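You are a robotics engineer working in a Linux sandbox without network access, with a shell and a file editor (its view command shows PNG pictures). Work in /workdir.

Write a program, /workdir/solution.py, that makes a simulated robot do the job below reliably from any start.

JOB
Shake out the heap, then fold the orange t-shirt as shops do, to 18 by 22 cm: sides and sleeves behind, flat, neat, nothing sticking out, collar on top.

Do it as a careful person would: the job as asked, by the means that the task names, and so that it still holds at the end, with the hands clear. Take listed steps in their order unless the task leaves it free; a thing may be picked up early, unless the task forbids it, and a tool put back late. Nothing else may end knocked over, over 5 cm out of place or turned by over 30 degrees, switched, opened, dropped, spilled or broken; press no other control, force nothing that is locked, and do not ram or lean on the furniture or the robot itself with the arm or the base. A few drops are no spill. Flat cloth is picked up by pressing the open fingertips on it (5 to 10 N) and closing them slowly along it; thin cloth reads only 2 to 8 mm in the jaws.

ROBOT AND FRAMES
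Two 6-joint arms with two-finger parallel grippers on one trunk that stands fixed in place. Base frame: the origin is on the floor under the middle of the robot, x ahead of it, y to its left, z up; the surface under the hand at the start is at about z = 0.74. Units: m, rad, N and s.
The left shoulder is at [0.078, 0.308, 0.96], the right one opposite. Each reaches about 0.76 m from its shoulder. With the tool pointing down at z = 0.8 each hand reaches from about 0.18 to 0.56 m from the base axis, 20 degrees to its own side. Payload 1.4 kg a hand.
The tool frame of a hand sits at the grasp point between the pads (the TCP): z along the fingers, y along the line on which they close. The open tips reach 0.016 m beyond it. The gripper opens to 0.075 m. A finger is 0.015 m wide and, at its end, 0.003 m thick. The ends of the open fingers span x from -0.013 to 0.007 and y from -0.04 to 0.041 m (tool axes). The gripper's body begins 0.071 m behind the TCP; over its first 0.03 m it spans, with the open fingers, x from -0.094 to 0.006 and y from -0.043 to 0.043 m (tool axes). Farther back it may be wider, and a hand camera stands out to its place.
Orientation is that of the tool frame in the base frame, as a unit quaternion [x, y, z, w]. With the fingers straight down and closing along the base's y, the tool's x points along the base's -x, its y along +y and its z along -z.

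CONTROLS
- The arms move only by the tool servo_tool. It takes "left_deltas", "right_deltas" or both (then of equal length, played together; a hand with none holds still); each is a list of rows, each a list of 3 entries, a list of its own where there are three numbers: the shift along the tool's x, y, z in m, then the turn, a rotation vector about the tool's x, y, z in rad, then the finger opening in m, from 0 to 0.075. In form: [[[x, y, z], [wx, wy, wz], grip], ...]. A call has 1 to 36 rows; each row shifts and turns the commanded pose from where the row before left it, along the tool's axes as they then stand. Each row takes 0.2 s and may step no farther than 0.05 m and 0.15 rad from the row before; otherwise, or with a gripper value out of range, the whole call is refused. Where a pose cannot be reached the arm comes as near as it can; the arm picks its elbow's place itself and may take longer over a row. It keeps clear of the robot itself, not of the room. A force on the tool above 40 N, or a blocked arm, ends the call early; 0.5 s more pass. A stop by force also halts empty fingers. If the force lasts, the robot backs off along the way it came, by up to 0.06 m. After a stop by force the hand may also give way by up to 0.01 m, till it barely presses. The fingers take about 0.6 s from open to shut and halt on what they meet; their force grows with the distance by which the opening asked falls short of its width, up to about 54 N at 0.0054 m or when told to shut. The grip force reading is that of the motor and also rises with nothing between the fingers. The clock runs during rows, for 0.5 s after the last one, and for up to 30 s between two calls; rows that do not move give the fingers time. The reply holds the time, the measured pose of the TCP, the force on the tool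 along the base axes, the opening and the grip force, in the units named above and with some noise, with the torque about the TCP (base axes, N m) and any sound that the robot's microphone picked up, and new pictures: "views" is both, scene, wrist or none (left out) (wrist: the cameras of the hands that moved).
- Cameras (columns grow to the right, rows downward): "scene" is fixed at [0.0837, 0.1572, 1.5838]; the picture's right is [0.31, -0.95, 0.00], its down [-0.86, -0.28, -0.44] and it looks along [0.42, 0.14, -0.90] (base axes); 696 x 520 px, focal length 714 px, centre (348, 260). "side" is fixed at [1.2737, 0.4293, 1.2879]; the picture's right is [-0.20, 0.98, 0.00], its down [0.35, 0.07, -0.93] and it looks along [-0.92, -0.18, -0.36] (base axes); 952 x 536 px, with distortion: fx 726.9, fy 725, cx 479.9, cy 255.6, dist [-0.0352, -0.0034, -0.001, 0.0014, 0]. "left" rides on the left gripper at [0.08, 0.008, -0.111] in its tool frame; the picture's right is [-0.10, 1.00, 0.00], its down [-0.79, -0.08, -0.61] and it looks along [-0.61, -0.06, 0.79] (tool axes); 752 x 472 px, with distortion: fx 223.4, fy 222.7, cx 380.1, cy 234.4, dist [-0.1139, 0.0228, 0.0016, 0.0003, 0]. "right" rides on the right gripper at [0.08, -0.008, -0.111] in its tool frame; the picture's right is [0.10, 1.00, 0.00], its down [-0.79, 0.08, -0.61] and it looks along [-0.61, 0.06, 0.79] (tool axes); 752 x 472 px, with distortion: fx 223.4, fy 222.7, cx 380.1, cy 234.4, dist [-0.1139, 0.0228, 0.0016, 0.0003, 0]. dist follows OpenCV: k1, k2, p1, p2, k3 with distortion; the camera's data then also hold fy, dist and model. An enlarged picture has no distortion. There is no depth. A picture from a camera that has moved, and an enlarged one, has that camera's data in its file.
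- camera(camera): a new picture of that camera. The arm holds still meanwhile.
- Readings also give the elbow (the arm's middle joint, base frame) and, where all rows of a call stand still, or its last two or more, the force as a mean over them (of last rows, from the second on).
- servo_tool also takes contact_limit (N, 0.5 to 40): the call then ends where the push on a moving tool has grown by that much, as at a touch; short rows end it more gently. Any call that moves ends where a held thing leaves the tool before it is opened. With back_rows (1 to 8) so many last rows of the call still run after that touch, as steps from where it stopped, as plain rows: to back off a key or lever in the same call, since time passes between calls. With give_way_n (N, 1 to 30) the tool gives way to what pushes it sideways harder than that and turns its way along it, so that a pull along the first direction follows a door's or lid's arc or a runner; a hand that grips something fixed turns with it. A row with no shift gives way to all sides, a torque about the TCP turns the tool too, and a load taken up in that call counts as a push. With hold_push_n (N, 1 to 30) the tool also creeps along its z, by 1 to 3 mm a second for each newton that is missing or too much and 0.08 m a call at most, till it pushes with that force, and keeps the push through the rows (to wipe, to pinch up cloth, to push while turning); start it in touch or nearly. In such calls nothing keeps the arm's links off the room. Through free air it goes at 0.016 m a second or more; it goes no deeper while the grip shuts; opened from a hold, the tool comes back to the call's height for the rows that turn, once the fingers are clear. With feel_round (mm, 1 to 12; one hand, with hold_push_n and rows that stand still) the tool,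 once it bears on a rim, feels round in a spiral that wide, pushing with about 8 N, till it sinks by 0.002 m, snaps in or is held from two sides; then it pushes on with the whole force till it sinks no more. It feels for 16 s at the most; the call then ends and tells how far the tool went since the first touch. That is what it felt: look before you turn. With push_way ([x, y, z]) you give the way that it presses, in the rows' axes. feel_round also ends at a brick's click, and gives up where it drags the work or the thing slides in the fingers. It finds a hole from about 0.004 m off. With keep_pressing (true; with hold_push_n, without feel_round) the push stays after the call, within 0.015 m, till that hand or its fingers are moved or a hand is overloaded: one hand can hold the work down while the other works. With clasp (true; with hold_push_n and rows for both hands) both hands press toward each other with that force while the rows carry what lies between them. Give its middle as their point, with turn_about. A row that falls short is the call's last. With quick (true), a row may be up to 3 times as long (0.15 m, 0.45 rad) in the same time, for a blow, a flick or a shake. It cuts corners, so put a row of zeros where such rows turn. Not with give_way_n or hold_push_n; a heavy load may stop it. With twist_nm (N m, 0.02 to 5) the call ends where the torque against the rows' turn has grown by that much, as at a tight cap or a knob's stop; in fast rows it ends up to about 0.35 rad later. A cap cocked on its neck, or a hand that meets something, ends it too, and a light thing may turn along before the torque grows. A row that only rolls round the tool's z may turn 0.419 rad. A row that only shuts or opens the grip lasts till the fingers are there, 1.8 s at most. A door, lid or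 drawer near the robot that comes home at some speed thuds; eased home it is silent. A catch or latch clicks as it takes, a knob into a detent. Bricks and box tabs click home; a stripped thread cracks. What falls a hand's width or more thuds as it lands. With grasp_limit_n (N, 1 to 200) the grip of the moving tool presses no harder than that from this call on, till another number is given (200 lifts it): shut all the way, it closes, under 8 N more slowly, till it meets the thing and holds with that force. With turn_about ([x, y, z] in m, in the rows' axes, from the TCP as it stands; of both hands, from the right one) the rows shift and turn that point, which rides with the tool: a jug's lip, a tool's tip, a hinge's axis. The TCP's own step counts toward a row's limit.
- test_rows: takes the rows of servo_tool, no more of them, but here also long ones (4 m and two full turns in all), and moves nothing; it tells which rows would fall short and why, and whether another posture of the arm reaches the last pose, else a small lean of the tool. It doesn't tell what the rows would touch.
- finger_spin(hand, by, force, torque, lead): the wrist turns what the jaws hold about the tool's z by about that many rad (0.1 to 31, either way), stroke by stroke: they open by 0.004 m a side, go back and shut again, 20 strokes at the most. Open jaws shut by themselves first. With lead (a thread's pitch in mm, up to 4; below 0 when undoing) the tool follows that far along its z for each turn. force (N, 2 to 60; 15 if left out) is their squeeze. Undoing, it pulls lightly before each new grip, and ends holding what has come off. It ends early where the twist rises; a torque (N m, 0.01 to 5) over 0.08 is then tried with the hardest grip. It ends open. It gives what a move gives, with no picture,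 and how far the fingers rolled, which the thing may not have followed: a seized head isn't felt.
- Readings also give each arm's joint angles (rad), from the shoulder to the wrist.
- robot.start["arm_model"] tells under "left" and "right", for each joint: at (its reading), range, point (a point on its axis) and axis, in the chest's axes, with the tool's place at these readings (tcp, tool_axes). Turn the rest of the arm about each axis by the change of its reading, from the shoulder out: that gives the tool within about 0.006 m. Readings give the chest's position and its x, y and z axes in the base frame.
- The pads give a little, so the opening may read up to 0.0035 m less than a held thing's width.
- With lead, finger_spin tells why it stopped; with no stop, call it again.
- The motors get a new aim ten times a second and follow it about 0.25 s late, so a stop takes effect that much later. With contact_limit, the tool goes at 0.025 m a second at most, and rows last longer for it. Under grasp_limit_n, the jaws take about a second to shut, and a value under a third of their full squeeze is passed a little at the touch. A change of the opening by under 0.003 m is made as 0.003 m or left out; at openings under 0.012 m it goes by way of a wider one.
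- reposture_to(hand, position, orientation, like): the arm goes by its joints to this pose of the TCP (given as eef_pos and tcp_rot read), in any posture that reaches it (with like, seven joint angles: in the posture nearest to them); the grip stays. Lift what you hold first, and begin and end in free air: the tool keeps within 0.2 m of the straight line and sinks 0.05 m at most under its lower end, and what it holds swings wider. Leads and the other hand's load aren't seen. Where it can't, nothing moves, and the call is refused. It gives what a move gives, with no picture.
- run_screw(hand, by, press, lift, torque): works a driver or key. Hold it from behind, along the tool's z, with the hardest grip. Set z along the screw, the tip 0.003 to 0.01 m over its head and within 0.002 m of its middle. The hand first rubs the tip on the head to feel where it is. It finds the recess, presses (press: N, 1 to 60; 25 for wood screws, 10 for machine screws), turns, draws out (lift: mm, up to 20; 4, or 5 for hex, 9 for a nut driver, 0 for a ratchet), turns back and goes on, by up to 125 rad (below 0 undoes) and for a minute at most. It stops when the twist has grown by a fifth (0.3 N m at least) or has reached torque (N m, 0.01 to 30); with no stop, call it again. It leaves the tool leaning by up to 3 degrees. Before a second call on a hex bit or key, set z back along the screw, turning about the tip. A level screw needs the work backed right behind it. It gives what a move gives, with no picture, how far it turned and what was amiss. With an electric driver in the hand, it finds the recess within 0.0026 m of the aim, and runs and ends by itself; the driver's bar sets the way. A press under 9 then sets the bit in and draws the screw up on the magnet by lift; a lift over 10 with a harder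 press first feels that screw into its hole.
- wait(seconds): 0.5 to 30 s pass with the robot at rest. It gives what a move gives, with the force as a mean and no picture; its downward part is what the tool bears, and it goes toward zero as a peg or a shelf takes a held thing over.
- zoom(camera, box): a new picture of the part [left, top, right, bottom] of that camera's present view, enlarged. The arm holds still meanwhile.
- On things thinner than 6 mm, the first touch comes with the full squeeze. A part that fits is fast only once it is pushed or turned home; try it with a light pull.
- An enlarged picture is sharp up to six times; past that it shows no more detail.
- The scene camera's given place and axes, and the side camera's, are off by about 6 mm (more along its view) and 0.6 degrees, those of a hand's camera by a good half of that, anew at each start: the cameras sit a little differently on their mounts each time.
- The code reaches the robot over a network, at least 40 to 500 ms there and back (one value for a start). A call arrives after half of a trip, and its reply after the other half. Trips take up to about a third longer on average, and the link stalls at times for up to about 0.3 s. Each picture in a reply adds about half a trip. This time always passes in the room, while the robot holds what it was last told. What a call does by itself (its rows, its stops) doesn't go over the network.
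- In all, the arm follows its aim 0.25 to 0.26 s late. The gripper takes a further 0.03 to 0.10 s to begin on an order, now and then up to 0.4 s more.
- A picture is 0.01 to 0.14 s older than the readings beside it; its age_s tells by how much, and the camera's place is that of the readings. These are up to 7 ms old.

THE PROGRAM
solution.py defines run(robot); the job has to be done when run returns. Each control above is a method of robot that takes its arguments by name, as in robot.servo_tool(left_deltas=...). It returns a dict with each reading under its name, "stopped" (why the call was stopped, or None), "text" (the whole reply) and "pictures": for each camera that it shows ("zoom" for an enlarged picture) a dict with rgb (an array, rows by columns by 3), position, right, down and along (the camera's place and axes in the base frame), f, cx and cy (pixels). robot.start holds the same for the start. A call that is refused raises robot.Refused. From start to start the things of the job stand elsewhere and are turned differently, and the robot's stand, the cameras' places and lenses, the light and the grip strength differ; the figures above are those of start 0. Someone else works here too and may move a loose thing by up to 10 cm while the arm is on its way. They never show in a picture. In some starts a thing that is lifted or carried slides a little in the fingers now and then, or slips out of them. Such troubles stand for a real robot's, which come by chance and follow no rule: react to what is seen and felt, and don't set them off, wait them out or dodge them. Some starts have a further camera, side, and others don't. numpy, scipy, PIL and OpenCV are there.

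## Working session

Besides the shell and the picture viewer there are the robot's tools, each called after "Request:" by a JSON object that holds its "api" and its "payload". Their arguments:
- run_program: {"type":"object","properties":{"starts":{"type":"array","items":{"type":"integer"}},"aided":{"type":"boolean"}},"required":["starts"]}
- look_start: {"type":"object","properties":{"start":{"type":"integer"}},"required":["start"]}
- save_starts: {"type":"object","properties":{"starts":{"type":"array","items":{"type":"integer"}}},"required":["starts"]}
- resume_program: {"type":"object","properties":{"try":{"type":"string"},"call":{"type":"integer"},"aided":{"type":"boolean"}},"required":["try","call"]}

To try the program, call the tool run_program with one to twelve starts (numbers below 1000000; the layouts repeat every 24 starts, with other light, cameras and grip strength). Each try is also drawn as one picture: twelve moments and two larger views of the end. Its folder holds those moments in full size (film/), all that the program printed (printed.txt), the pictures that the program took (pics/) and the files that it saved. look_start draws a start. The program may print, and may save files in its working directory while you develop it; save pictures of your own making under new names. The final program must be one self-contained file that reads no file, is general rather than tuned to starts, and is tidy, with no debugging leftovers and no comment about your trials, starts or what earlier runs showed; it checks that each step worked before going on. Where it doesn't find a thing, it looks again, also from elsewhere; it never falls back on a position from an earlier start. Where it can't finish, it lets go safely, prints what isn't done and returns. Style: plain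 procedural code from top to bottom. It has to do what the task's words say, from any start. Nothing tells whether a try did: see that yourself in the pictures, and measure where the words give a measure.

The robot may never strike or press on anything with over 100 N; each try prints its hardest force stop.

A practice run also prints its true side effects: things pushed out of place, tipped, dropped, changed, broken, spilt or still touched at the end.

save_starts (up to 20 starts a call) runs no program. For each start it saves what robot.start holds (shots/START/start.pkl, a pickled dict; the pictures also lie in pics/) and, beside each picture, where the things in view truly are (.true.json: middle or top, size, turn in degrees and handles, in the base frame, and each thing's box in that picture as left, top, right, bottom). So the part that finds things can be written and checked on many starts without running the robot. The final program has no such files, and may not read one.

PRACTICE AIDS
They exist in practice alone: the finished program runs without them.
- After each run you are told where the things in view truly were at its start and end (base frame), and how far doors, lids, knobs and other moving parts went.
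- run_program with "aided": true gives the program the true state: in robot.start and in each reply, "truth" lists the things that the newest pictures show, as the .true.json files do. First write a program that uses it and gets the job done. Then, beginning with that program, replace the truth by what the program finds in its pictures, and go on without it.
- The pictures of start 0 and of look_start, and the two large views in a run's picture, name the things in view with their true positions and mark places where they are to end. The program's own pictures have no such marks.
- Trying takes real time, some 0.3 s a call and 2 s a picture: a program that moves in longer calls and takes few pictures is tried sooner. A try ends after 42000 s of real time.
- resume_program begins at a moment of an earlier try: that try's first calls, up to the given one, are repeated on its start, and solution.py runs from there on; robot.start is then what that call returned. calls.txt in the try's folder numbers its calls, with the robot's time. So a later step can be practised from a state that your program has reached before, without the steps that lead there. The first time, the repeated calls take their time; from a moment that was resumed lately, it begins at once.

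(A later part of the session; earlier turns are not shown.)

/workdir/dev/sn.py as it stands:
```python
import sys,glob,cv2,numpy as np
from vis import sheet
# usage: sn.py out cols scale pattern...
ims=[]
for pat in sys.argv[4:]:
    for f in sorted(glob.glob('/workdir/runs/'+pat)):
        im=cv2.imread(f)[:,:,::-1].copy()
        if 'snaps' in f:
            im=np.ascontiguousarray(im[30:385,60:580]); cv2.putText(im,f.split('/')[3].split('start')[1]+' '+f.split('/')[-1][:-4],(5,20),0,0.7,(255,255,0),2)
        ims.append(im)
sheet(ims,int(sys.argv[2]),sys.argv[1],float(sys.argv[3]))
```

```bash
cd /workdir/runs; ls 008_start*/snaps | grep -iE "lay|laid|008_" | tr '\n' ' ' | cut -c1-900; cd /workdir/dev; python sn.py a.png 3 0.8 '008_start*/snaps/*lai*.png' '008_start*/snaps/*lay*.png'; sed -n '/^def lay/,/^def /p' exp5.py | head -40
```

```text
008_start24/snaps: 008_start25/snaps: 008_start26/snaps: 008_start27/snaps: 008_start28/snaps: 008_start29/snaps: 008_start30/snaps: 008_start31/snaps: 008_start32/snaps: 008_start33/snaps: 008_start34/snaps: 008_start35/snaps: Traceback (most recent call last):
  File "/workdir/dev/sn.py", line 11, in <module>
    sheet(ims,int(sys.argv[2]),sys.argv[1],float(sys.argv[3]))
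    ~~~~~^^^^^^^^^^^^^^^^^^^^^^^^^^^^^^^^^^^^^^^^^^^^^^^^^^^^^
  File "/workdir/dev/vis.py", line 31, in sheet
    H=max(i.shape[0] for i in ims);W=max(i.shape[1] for i in ims)
ValueError: max() iterable argument is empty
```

View /workdir/view/a.png

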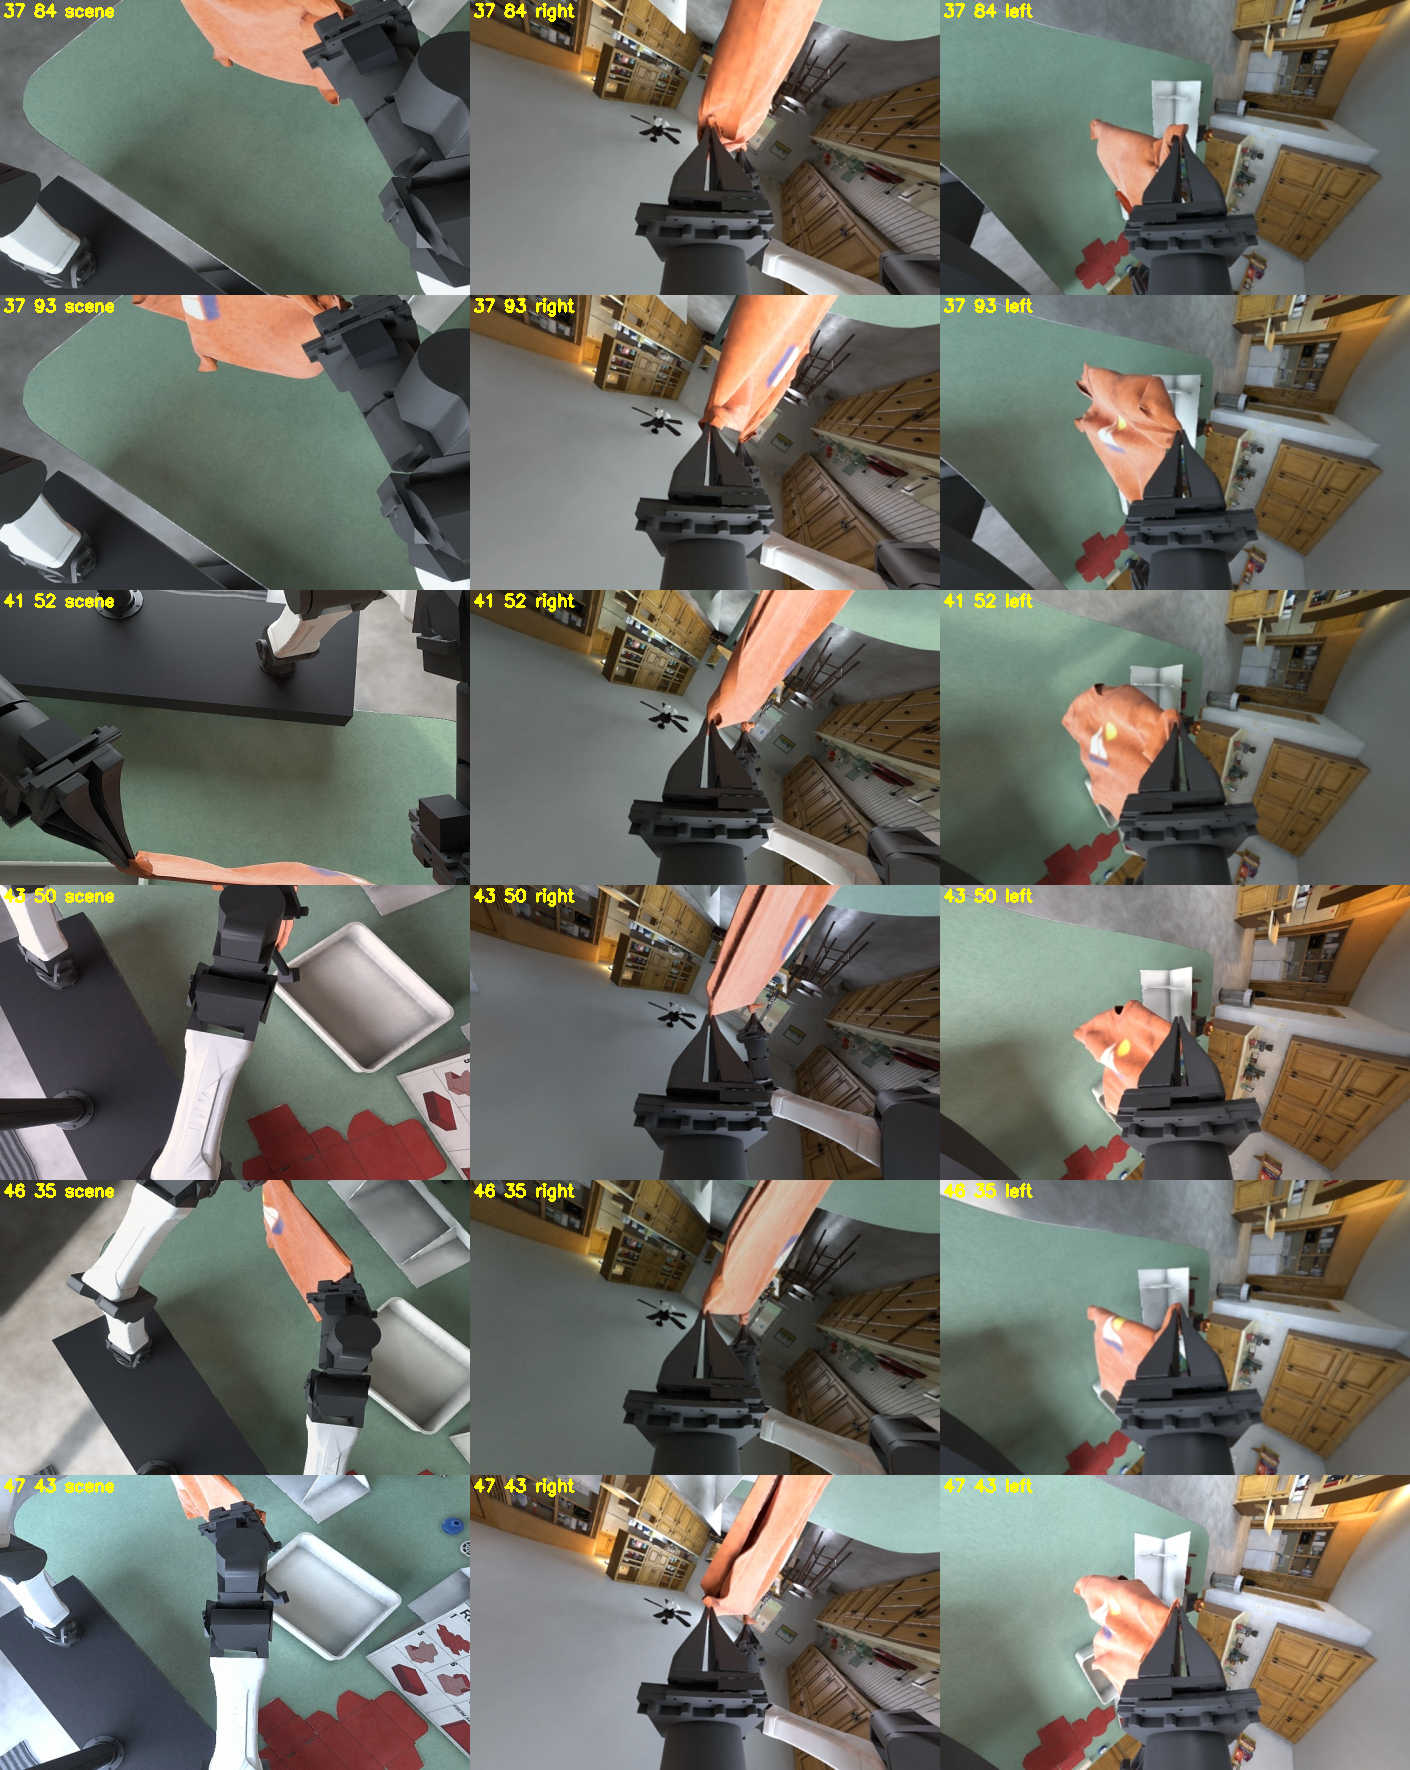

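```bash
cd /workdir/dev; wc -l *.py; cat core.py
```

```text
    10 c1.py
     9 c2.py
    72 c3.py
    14 c4.py
    25 c5.py
    22 calib0.py
    16 cl.py
    17 col.py
   376 core.py
   350 core5.py
    39 devlog.py
    69 exp2.py
    28 exp3.py
    36 exp4.py
   289 exp5.py
   292 exp6.py
    23 exp7.py
   205 hands.py
    20 hi.py
    23 kin.py
    65 lib0.py
    82 mock.py
    22 pr.py
    11 sn.py
    29 snaps.py
    28 t1.py
    36 vis.py
  2208 total
"""Shakes out a heaped t-shirt and folds it as shops do. Lengths are in m, in the base frame."""
from itertools import product

import cv2
import numpy as np
from scipy.spatial.distance import cdist
from scipy.spatial.transform import Rotation

HANDS = ("left", "right")
ARM_BASE = {"left": np.array([0.06, 0.3]), "right": np.array([0.06, -0.3])}
TABLE = 0.74
FINGERTIP = 0.016
UP = np.array([0.0, 0.0, 1.0])

CELL = 0.002
GRID_ORIGIN = np.array([0.04, -0.40])
GRID_SHAPE = (400, 660)
GRID = GRID_ORIGIN + CELL * np.stack(np.indices(GRID_SHAPE), -1)

aim = {}      # hand -> the commanded position, orientation and opening
reading = {}  # the newest readings
droop = {}    # hand -> how far it truly is turned from its reading, in the wrist's axes
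shift = {}    # hand -> how far it truly is from its reading, near the table
cast = {}     # camera -> the table's tint in its pictures
table = {}    # the map of the table's speckle, and where the table is free


class Setback(Exception):
    """A step did not work; the shirt has to be looked at and taken up anew."""


def unit(vector):
    return vector / np.linalg.norm(vector)


def direction(angle):
    return np.array([np.cos(angle), np.sin(angle)])


def angle_of(vector):
    return np.arctan2(vector[1], vector[0])


def turn(vector):
    return Rotation.from_rotvec(vector).as_matrix()


def at(xy, z):
    return np.array([xy[0], xy[1], z])


# ---------------------------------------------------------------- arms

def facing(heading, tilt=0.0):
    """Fingers down, closing across the heading, their tips tilted toward it."""
    return Rotation.from_euler("ZY", [heading, np.pi - tilt]).as_matrix()


def wrist_angles(hand, position, orientation):
    """The tool's pitch in the arm's plane, its lean out of that plane, and its roll."""
    x, y, z = orientation.T
    out = at(unit((position - 0.166 * z - 0.044 * x)[:2] - ARM_BASE[hand]), 0)
    pitch = np.arctan2(z @ out, -z[2])
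    back = -out * np.cos(pitch) - UP * np.sin(pitch)
    return np.array([pitch, np.arcsin(z @ np.cross(UP, out)), np.arctan2(-back @ y, back @ x)])


def tool_axes(hand, position, pitch, lean, roll):
    """The orientation that these wrist angles give at this position."""
    span = position[:2] - ARM_BASE[hand]
    aside = 0.166 * np.sin(lean) + 0.044 * np.sin(roll) * np.cos(lean)
    azimuth = angle_of(span) - np.arcsin(np.clip(aside / np.linalg.norm(span), -1, 1))
    return Rotation.from_euler("ZY", [azimuth, np.pi - pitch]).as_matrix() @ \
        Rotation.from_euler("XZ", [-lean, roll]).as_matrix()


def reach_margin(hand, position, pitch, lean, roll):
    """Above zero where the arm reaches the pose; the pitch may be an array."""
    aside = 0.166 * np.sin(lean) + 0.044 * np.sin(roll) * np.cos(lean)
    along = 0.074 + 0.166 * np.cos(lean) - 0.044 * np.sin(roll) * np.sin(lean)
    back = 0.044 * np.cos(roll)
    radius = np.sqrt(max(np.sum((position[:2] - ARM_BASE[hand]) ** 2) - aside ** 2, 0))
    out = radius - along * np.sin(pitch) + back * np.cos(pitch) - 0.02
    up = position[2] + along * np.cos(pitch) + back * np.sin(pitch) - 0.96
    stretch = np.hypot(out, up)
    upper, fore, d = 0.264, 0.2522, np.clip(stretch, 0.02, 0.516)
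    shoulder = np.arctan2(out, up) - np.arccos((upper ** 2 + d ** 2 - fore ** 2) / (2 * upper * d))
    elbow = np.pi + 0.24 - np.arccos((upper ** 2 + fore ** 2 - d ** 2) / (2 * upper * fore))
    wrist = np.pi - pitch - shoulder - elbow
    return np.min([(0.504 - stretch) * 10, 1.49 - abs(wrist), 3.0 - elbow, 2.0 - shoulder, shoulder + 1.45], 0)


def reachable(hand, position, angles):
    """These wrist angles, with the pitch changed as little as the arm needs to get there."""
    pitches = angles[0] + np.array(sorted(np.arange(-95, 96) * 0.02, key=abs))
    margins = reach_margin(hand, position, pitches, *angles[1:])
    return np.array([pitches[np.argmax(np.minimum(margins, 0))], angles[1], np.clip(angles[2], -2.0, 2.0)])


def path_to(hand, start, goal, fractions):
    """Reachable poses along the straight line from one aim to the next."""
    first = wrist_angles(hand, *start[:2])
    last = reachable(hand, goal[0], wrist_angles(hand, *goal[:2]))
    poses = []
    for f in fractions:
        position = start[0] + f * (goal[0] - start[0])
        angles = reachable(hand, position, first + f * (last - first))
        poses.append((position, tool_axes(hand, position, *angles), start[2] + f * (goal[2] - start[2])))
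    return poses


def rows_through(poses):
    """The rows of servo_tool that lead through these poses."""
    return [[(a[1].T @ (b[0] - a[0])).tolist(), Rotation.from_matrix(a[1].T @ b[1]).as_rotvec().tolist(),
             float(np.clip(b[2], 0, 0.075))] for a, b in zip(poses, poses[1:])]


def to(position=None, orientation=None, opening=None):
    """A hand's next aim; what is left out stays."""
    return None if position is None else np.array(position, float), orientation, opening


def take_readings(reply):
    reading.update({key: value for key, value in reply.items() if key != "pictures"})


def measured(hand):
    return np.array(reading[hand + "_eef_pos"]), Rotation.from_quat(reading[hand + "_tcp_rot"]).as_matrix()


def move(robot, *waypoints, step=0.048, views="none", lag=0.04, **options):
    """Moves through waypoints, each {hand: to(...)}, and gives the last reply's pictures."""
    hands = [hand for hand in HANDS if any(hand in waypoint for waypoint in waypoints)]
    poses = {hand: [aim[hand]] for hand in hands}
    widest_turn = 0.44 if options.get("quick") else 0.147
    for waypoint in waypoints:
        starts = {hand: poses[hand][-1] for hand in hands}
        goals = {hand: [old if new is None else new for old, new in zip(starts[hand], waypoint.get(hand, to()))]
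                 for hand in hands}
        count = max(1, *(int(np.linalg.norm(goals[h][0] - starts[h][0]) / step + 0.99) for h in hands))
        for _ in range(8):
            legs = {h: path_to(h, starts[h], goals[h], np.arange(1, count + 1) / count) for h in hands}
            widest = max(np.linalg.norm(row[1]) for h in hands for row in rows_through([starts[h]] + legs[h]))
            if widest < widest_turn:
                break
            count = int(count * min(widest / widest_turn, 4) + 1)
        for hand in hands:
            poses[hand] += legs[hand]
    rows = {hand: rows_through(poses[hand]) for hand in hands}
    total = len(rows[hands[0]])
    for first in range(0, total, 36):
        last = min(first + 36, total)
        reply = robot.servo_tool(views=views if last == total else "none", **options,
                                 **{hand + "_deltas": rows[hand][first:last] for hand in hands})
        take_readings(reply)
        aim.update({hand: poses[hand][last] for hand in hands})
        astray = max(np.linalg.norm(measured(hand)[0] - aim[hand][0]) for hand in hands)
        if reply["stopped"] or astray > lag:
            aim.update({hand: measured(hand) + aim[hand][2:] for hand in hands})
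            raise Setback(reply["stopped"] or "a hand fell short of its aim")
    return reply["pictures"]


# ---------------------------------------------------------------- pictures

def project(view, points):
    """The pixels at which a view shows these points; far outside it for points that it can't show."""
    local = (points - view["position"]).astype(np.float32) @ view["axes"].astype(np.float32)
    depth = np.maximum(local[..., 2], 1e-3)
    x, y = local[..., 0] / depth, local[..., 1] / depth
    r2 = np.minimum(x * x + y * y, 6)
    k1, k2, p1, p2, k3 = map(float, view.get("dist", np.zeros(5)))
    radial = 1 + r2 * (k1 + r2 * (k2 + r2 * k3))
    u = view["cx"] + view["f"] * (x * radial + 2 * p1 * x * y + p2 * (r2 + 2 * x * x))
    v = view["cy"] + view.get("fy", view["f"]) * (y * radial + p1 * (r2 + 2 * y * y) + 2 * p2 * x * y)
    return np.stack([np.where(r2 < 6, u, -1e3), v], -1) - 0.5


def place_view(view, error):
    """Puts a view's camera where it truly is: turned about its pivot and shifted by the six errors."""
    rotation = turn(error[:3])
    view["error"] = error
    view["axes"] = rotation @ view["read_axes"]
    view["position"] = view["pivot"] + rotation @ (view["read_position"] - view["pivot"]) + error[3:]


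def tints_of(image):
    """How magenta and how warm each pixel is, and the logarithm of its brightness."""
    red, green, blue = cv2.split(np.log(image.astype(np.float32) + 3))
    return cv2.merge([red + blue - 2 * green, red - blue]), np.maximum(red, green)


def table_tint(camera, image):
    """The tint that the green table has in this camera."""
    tints, light = tints_of(cv2.blur(image, (4, 4))[::6, ::6])
    tints = tints[light > 3.8]
    if camera not in cast:
        cast[camera] = np.median(tints[tints[:, 0] < np.percentile(tints[:, 0], 25)], 0)
    for _ in range(3):
        alike = tints[np.linalg.norm(tints - cast[camera], axis=1) < 0.12]
        if len(alike) > 800:
            cast[camera] = np.median(alike, 0)
    return cast[camera]


def new_view(camera, picture):
    """A picture with its camera's place as far as it is known so far."""
    view = dict(picture, camera=camera, table_tint=table_tint(camera, picture["rgb"]),
                read_position=np.array(picture["position"]),
                read_axes=np.array([picture[key] for key in ("right", "down", "along")]).T)
    if camera in HANDS:
        view["pivot"], orientation = measured(camera)
        view["wrist"] = wrist_axes(camera, view["pivot"], orientation)
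        view["doubt"] = np.array([0.06] * 3 + [0.005] * 3)
        place_view(view, np.r_[view["wrist"] @ droop[camera], 0, 0, 0])
    else:
        view["pivot"] = view["read_position"]
        view["doubt"] = np.array([0.01] * 3 + [0.007] * 3)
        place_view(view, table.get("scene_error", np.zeros(6)))
    return view


def wrist_axes(hand, position, orientation):
    """The tool's axes without its roll."""
    return orientation @ turn([0, 0, -wrist_angles(hand, position, orientation)[2]])


def from_above(view, height=0.0):
    """The view's picture laid on the grid, for things of this height."""
    coarse = GRID[1::4, 1::4] + CELL / 2
    pixels = project(view, np.dstack([coarse, np.full(coarse.shape[:2], TABLE + height)]))
    pixels = cv2.resize(pixels.astype(np.float32), GRID_SHAPE[::-1])
    return cv2.remap(view["rgb"], pixels, None, cv2.INTER_LINEAR)


def disc(radius):
    return cv2.getStructuringElement(cv2.MORPH_ELLIPSE, (2 * round(radius / CELL) + 1,) * 2)


def shaped(mask, operation, radius):
    return cv2.morphologyEx(mask.astype(np.uint8), operation, disc(radius)) > 0


def colours(view, height=0.0):
    """Masks, on the grid, of the bare table and of the orange cloth."""
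    tints, light = tints_of(cv2.GaussianBlur(from_above(view, height), (0, 0), 0.7))
    magenta, warmth = cv2.split(tints - view["table_tint"])
    bare = (abs(magenta) < 0.15) & (abs(warmth) < 0.3) & (light > 3.3)
    return bare, (warmth > 0.55) & (magenta > 0.05) & (magenta < 0.8) & (light > 3.3)


def speckle(view):
    """The table's fine texture in this view, and how much each cell of it is worth."""
    image = from_above(view)
    bare = shaped(shaped(colours(view)[0], cv2.MORPH_CLOSE, 0.002), cv2.MORPH_ERODE, 0.006).astype(np.float32)
    light = np.log(image.sum(2, dtype=np.float32) + 10)
    ground = cv2.GaussianBlur(light * bare, (0, 0), 3) / (cv2.GaussianBlur(bare, (0, 0), 3) + 1e-6)
    texture = np.clip(cv2.GaussianBlur(light, (0, 0), 0.8) - ground, -0.03, 0.03) * bare
    height = view["position"][2] - TABLE
    pixel = (np.sum((GRID - view["position"][:2]) ** 2, -1) + height ** 2) / height / view["f"]
    return texture, (bare * (pixel < 0.006) / (1 + (pixel / CELL) ** 4)).astype(np.float32)


def matches(first, second, search):
    """Pairs of points at which two speckle maps show the same spot of the table."""
    half, reach = 14, round(search / CELL)
    cover = [cv2.blur((worth > 0).astype(np.float32), (2 * half + 1,) * 2) for _, worth in (first, second)]
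    edge, pairs = half + reach, []
    spots = np.argwhere(((cover[0] > 0.9) & (cover[1] > 0.7))[edge:-edge:14, edge:-edge:14]) * 14 + edge
    for i, j in spots[::len(spots) // 120 + 1]:
        score = cv2.matchTemplate(second[0][i - edge:i + edge + 1, j - edge:j + edge + 1],
                                  first[0][i - half:i + half + 1, j - half:j + half + 1], cv2.TM_CCOEFF_NORMED)
        _, best, _, (b, a) = cv2.minMaxLoc(score)
        if best > 0.28 + 3 * search and 0 < a < 2 * reach and 0 < b < 2 * reach:
            before, after = score[[a - 1, a], [b, b - 1]], score[[a + 1, a], [b, b + 1]]
            peak = (after - before) / (2 * (2 * best - before - after) + 1e-9)
            pairs.append([GRID[i, j], GRID[i, j] + CELL * (peak + (a - reach, b - reach))])
    return np.array(pairs).reshape(-1, 2, 2)


def on_table(view, rays):
    """Where rays of a view meet the table, and how these points move with its six errors."""
    rays = rays @ view["axes"].T
    points = view["position"] + rays * (TABLE - view["position"][2]) / rays[:, 2:]
    arms = points - view["pivot"] - view["error"][3:]
    motion = np.stack([np.cross(axis, arms) for axis in np.eye(3)] + [arms * 0 + axis for axis in np.eye(3)], -1)
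    return points[:, :2], motion[:, :2] - (rays[:, :2] / rays[:, 2:])[..., None] * motion[:, 2:]


def rays_to(view, points):
    return (np.c_[points, np.full(len(points), TABLE)] - view["position"]) @ view["axes"]


def align(views, search):
    """Corrects the cameras' places so that the table's speckle agrees with the map, or else among the views."""
    maps = [speckle(view) for view in views]
    if "texture" in table:
        known = (table["texture"] / (table["worth"] + 1e-6), table["worth"])
        links = [(a, None, matches(maps[a], known, search)) for a in range(len(views))]
    else:
        links = [(a, b, matches(maps[a], maps[b], search)) for a in range(len(views)) for b in range(a)]
    links = [(a, b, rays_to(views[a], pairs[:, 0]), pairs[:, 1] if b is None else rays_to(views[b], pairs[:, 1]))
             for a, b, pairs in links if len(pairs) > 4]
    prior = np.concatenate([view["doubt"] for view in views]) ** -2.0
    for tolerance in np.geomspace(search / 2, 0.001, 8):
        normal, gradient = np.diag(prior), prior * np.concatenate([view["error"] for view in views])
        agreed = np.zeros(len(views))
        for a, b, rays, other in links:
            slope = np.zeros((len(rays), 2, len(views), 6))
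            points, slope[:, :, a] = on_table(views[a], rays)
            if b is not None:
                other, motion = on_table(views[b], other)
                slope[:, :, b] = -motion
            gaps = points - other
            trust = 1 / (1 + np.sum(gaps ** 2, 1) / tolerance ** 2)
            agreed[[a, a if b is None else b]] += np.sum(trust > 0.3)
            slope = slope.reshape(gaps.size, -1)
            weighted = slope.T * np.repeat(trust, 2) / 0.002 ** 2
            normal, gradient = normal + weighted @ slope, gradient + weighted @ gaps.ravel()
        for view, change in zip(views, np.linalg.solve(normal, gradient).reshape(-1, 6)):
            place_view(view, view["error"] - change)
    for view, count in zip(views, agreed):
        view["agreed"] = count


def remember(view):
    """Adds an aligned view to the map of the table and to what is known of its camera."""
    texture, worth = speckle(view)
    table["texture"] = table.get("texture", 0) + texture * worth
    table["worth"] = table.get("worth", 0) + worth
    if view["camera"] in HANDS:
        droop[view["camera"]] = view["wrist"].T @ view["error"][:3]
    else:
        table["scene_error"] = view["error"]


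def views_of(pictures):
    """The pictures of a reply, each with its camera's true place."""
    views = []
    for camera, picture in pictures.items():
        view = new_view(camera, picture)
        if camera in HANDS:
            guess = view["error"]
            align([view], 0.02)
            if view["agreed"] >= 8:
                remember(view)
            else:
                place_view(view, guess)
        views.append(view)
    return views


def shirt_mask(views, height=0.002):
    """The shirt's outline from above: what some view shows orange and none shows bare, its print filled in."""
    seen = [colours(view, height) for view in views]
    bare = np.any([shaped(masks[0], cv2.MORPH_OPEN, 0.002) for masks in seen], 0)
    cloth = np.any([masks[1] for masks in seen], 0) & ~bare & table["top"]
    outlines = cv2.findContours(shaped(cloth, cv2.MORPH_OPEN, 0.002).astype(np.uint8), cv2.RETR_EXTERNAL,
                                cv2.CHAIN_APPROX_SIMPLE)[0]
    mask = np.zeros(GRID_SHAPE, np.uint8)
    if outlines:
        cv2.drawContours(mask, [max(outlines, key=cv2.contourArea)], 0, 1, -1)
    return (mask > 0) & ~bare


def chart_table(views):
    """Aligns the first views with each other and notes where the table is, and where it is free."""
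    for search in (0.05, 0.014, 0.008):
        align(views, search)
    for view in views:
        remember(view)
    bare = shaped(np.any([colours(view)[0] for view in views], 0), cv2.MORPH_OPEN, 0.01)
    hull = cv2.convexHull(cv2.findNonZero((table["worth"] > 0.05).astype(np.uint8)))
    table["top"] = shaped(cv2.fillConvexPoly(np.zeros(GRID_SHAPE, np.uint8), hull, 1), cv2.MORPH_DILATE, 0.02)
    cloth = shaped(shirt_mask(views), cv2.MORPH_DILATE, 0.02)
    table["free"] = shaped(bare | cloth, cv2.MORPH_CLOSE, 0.03)
```

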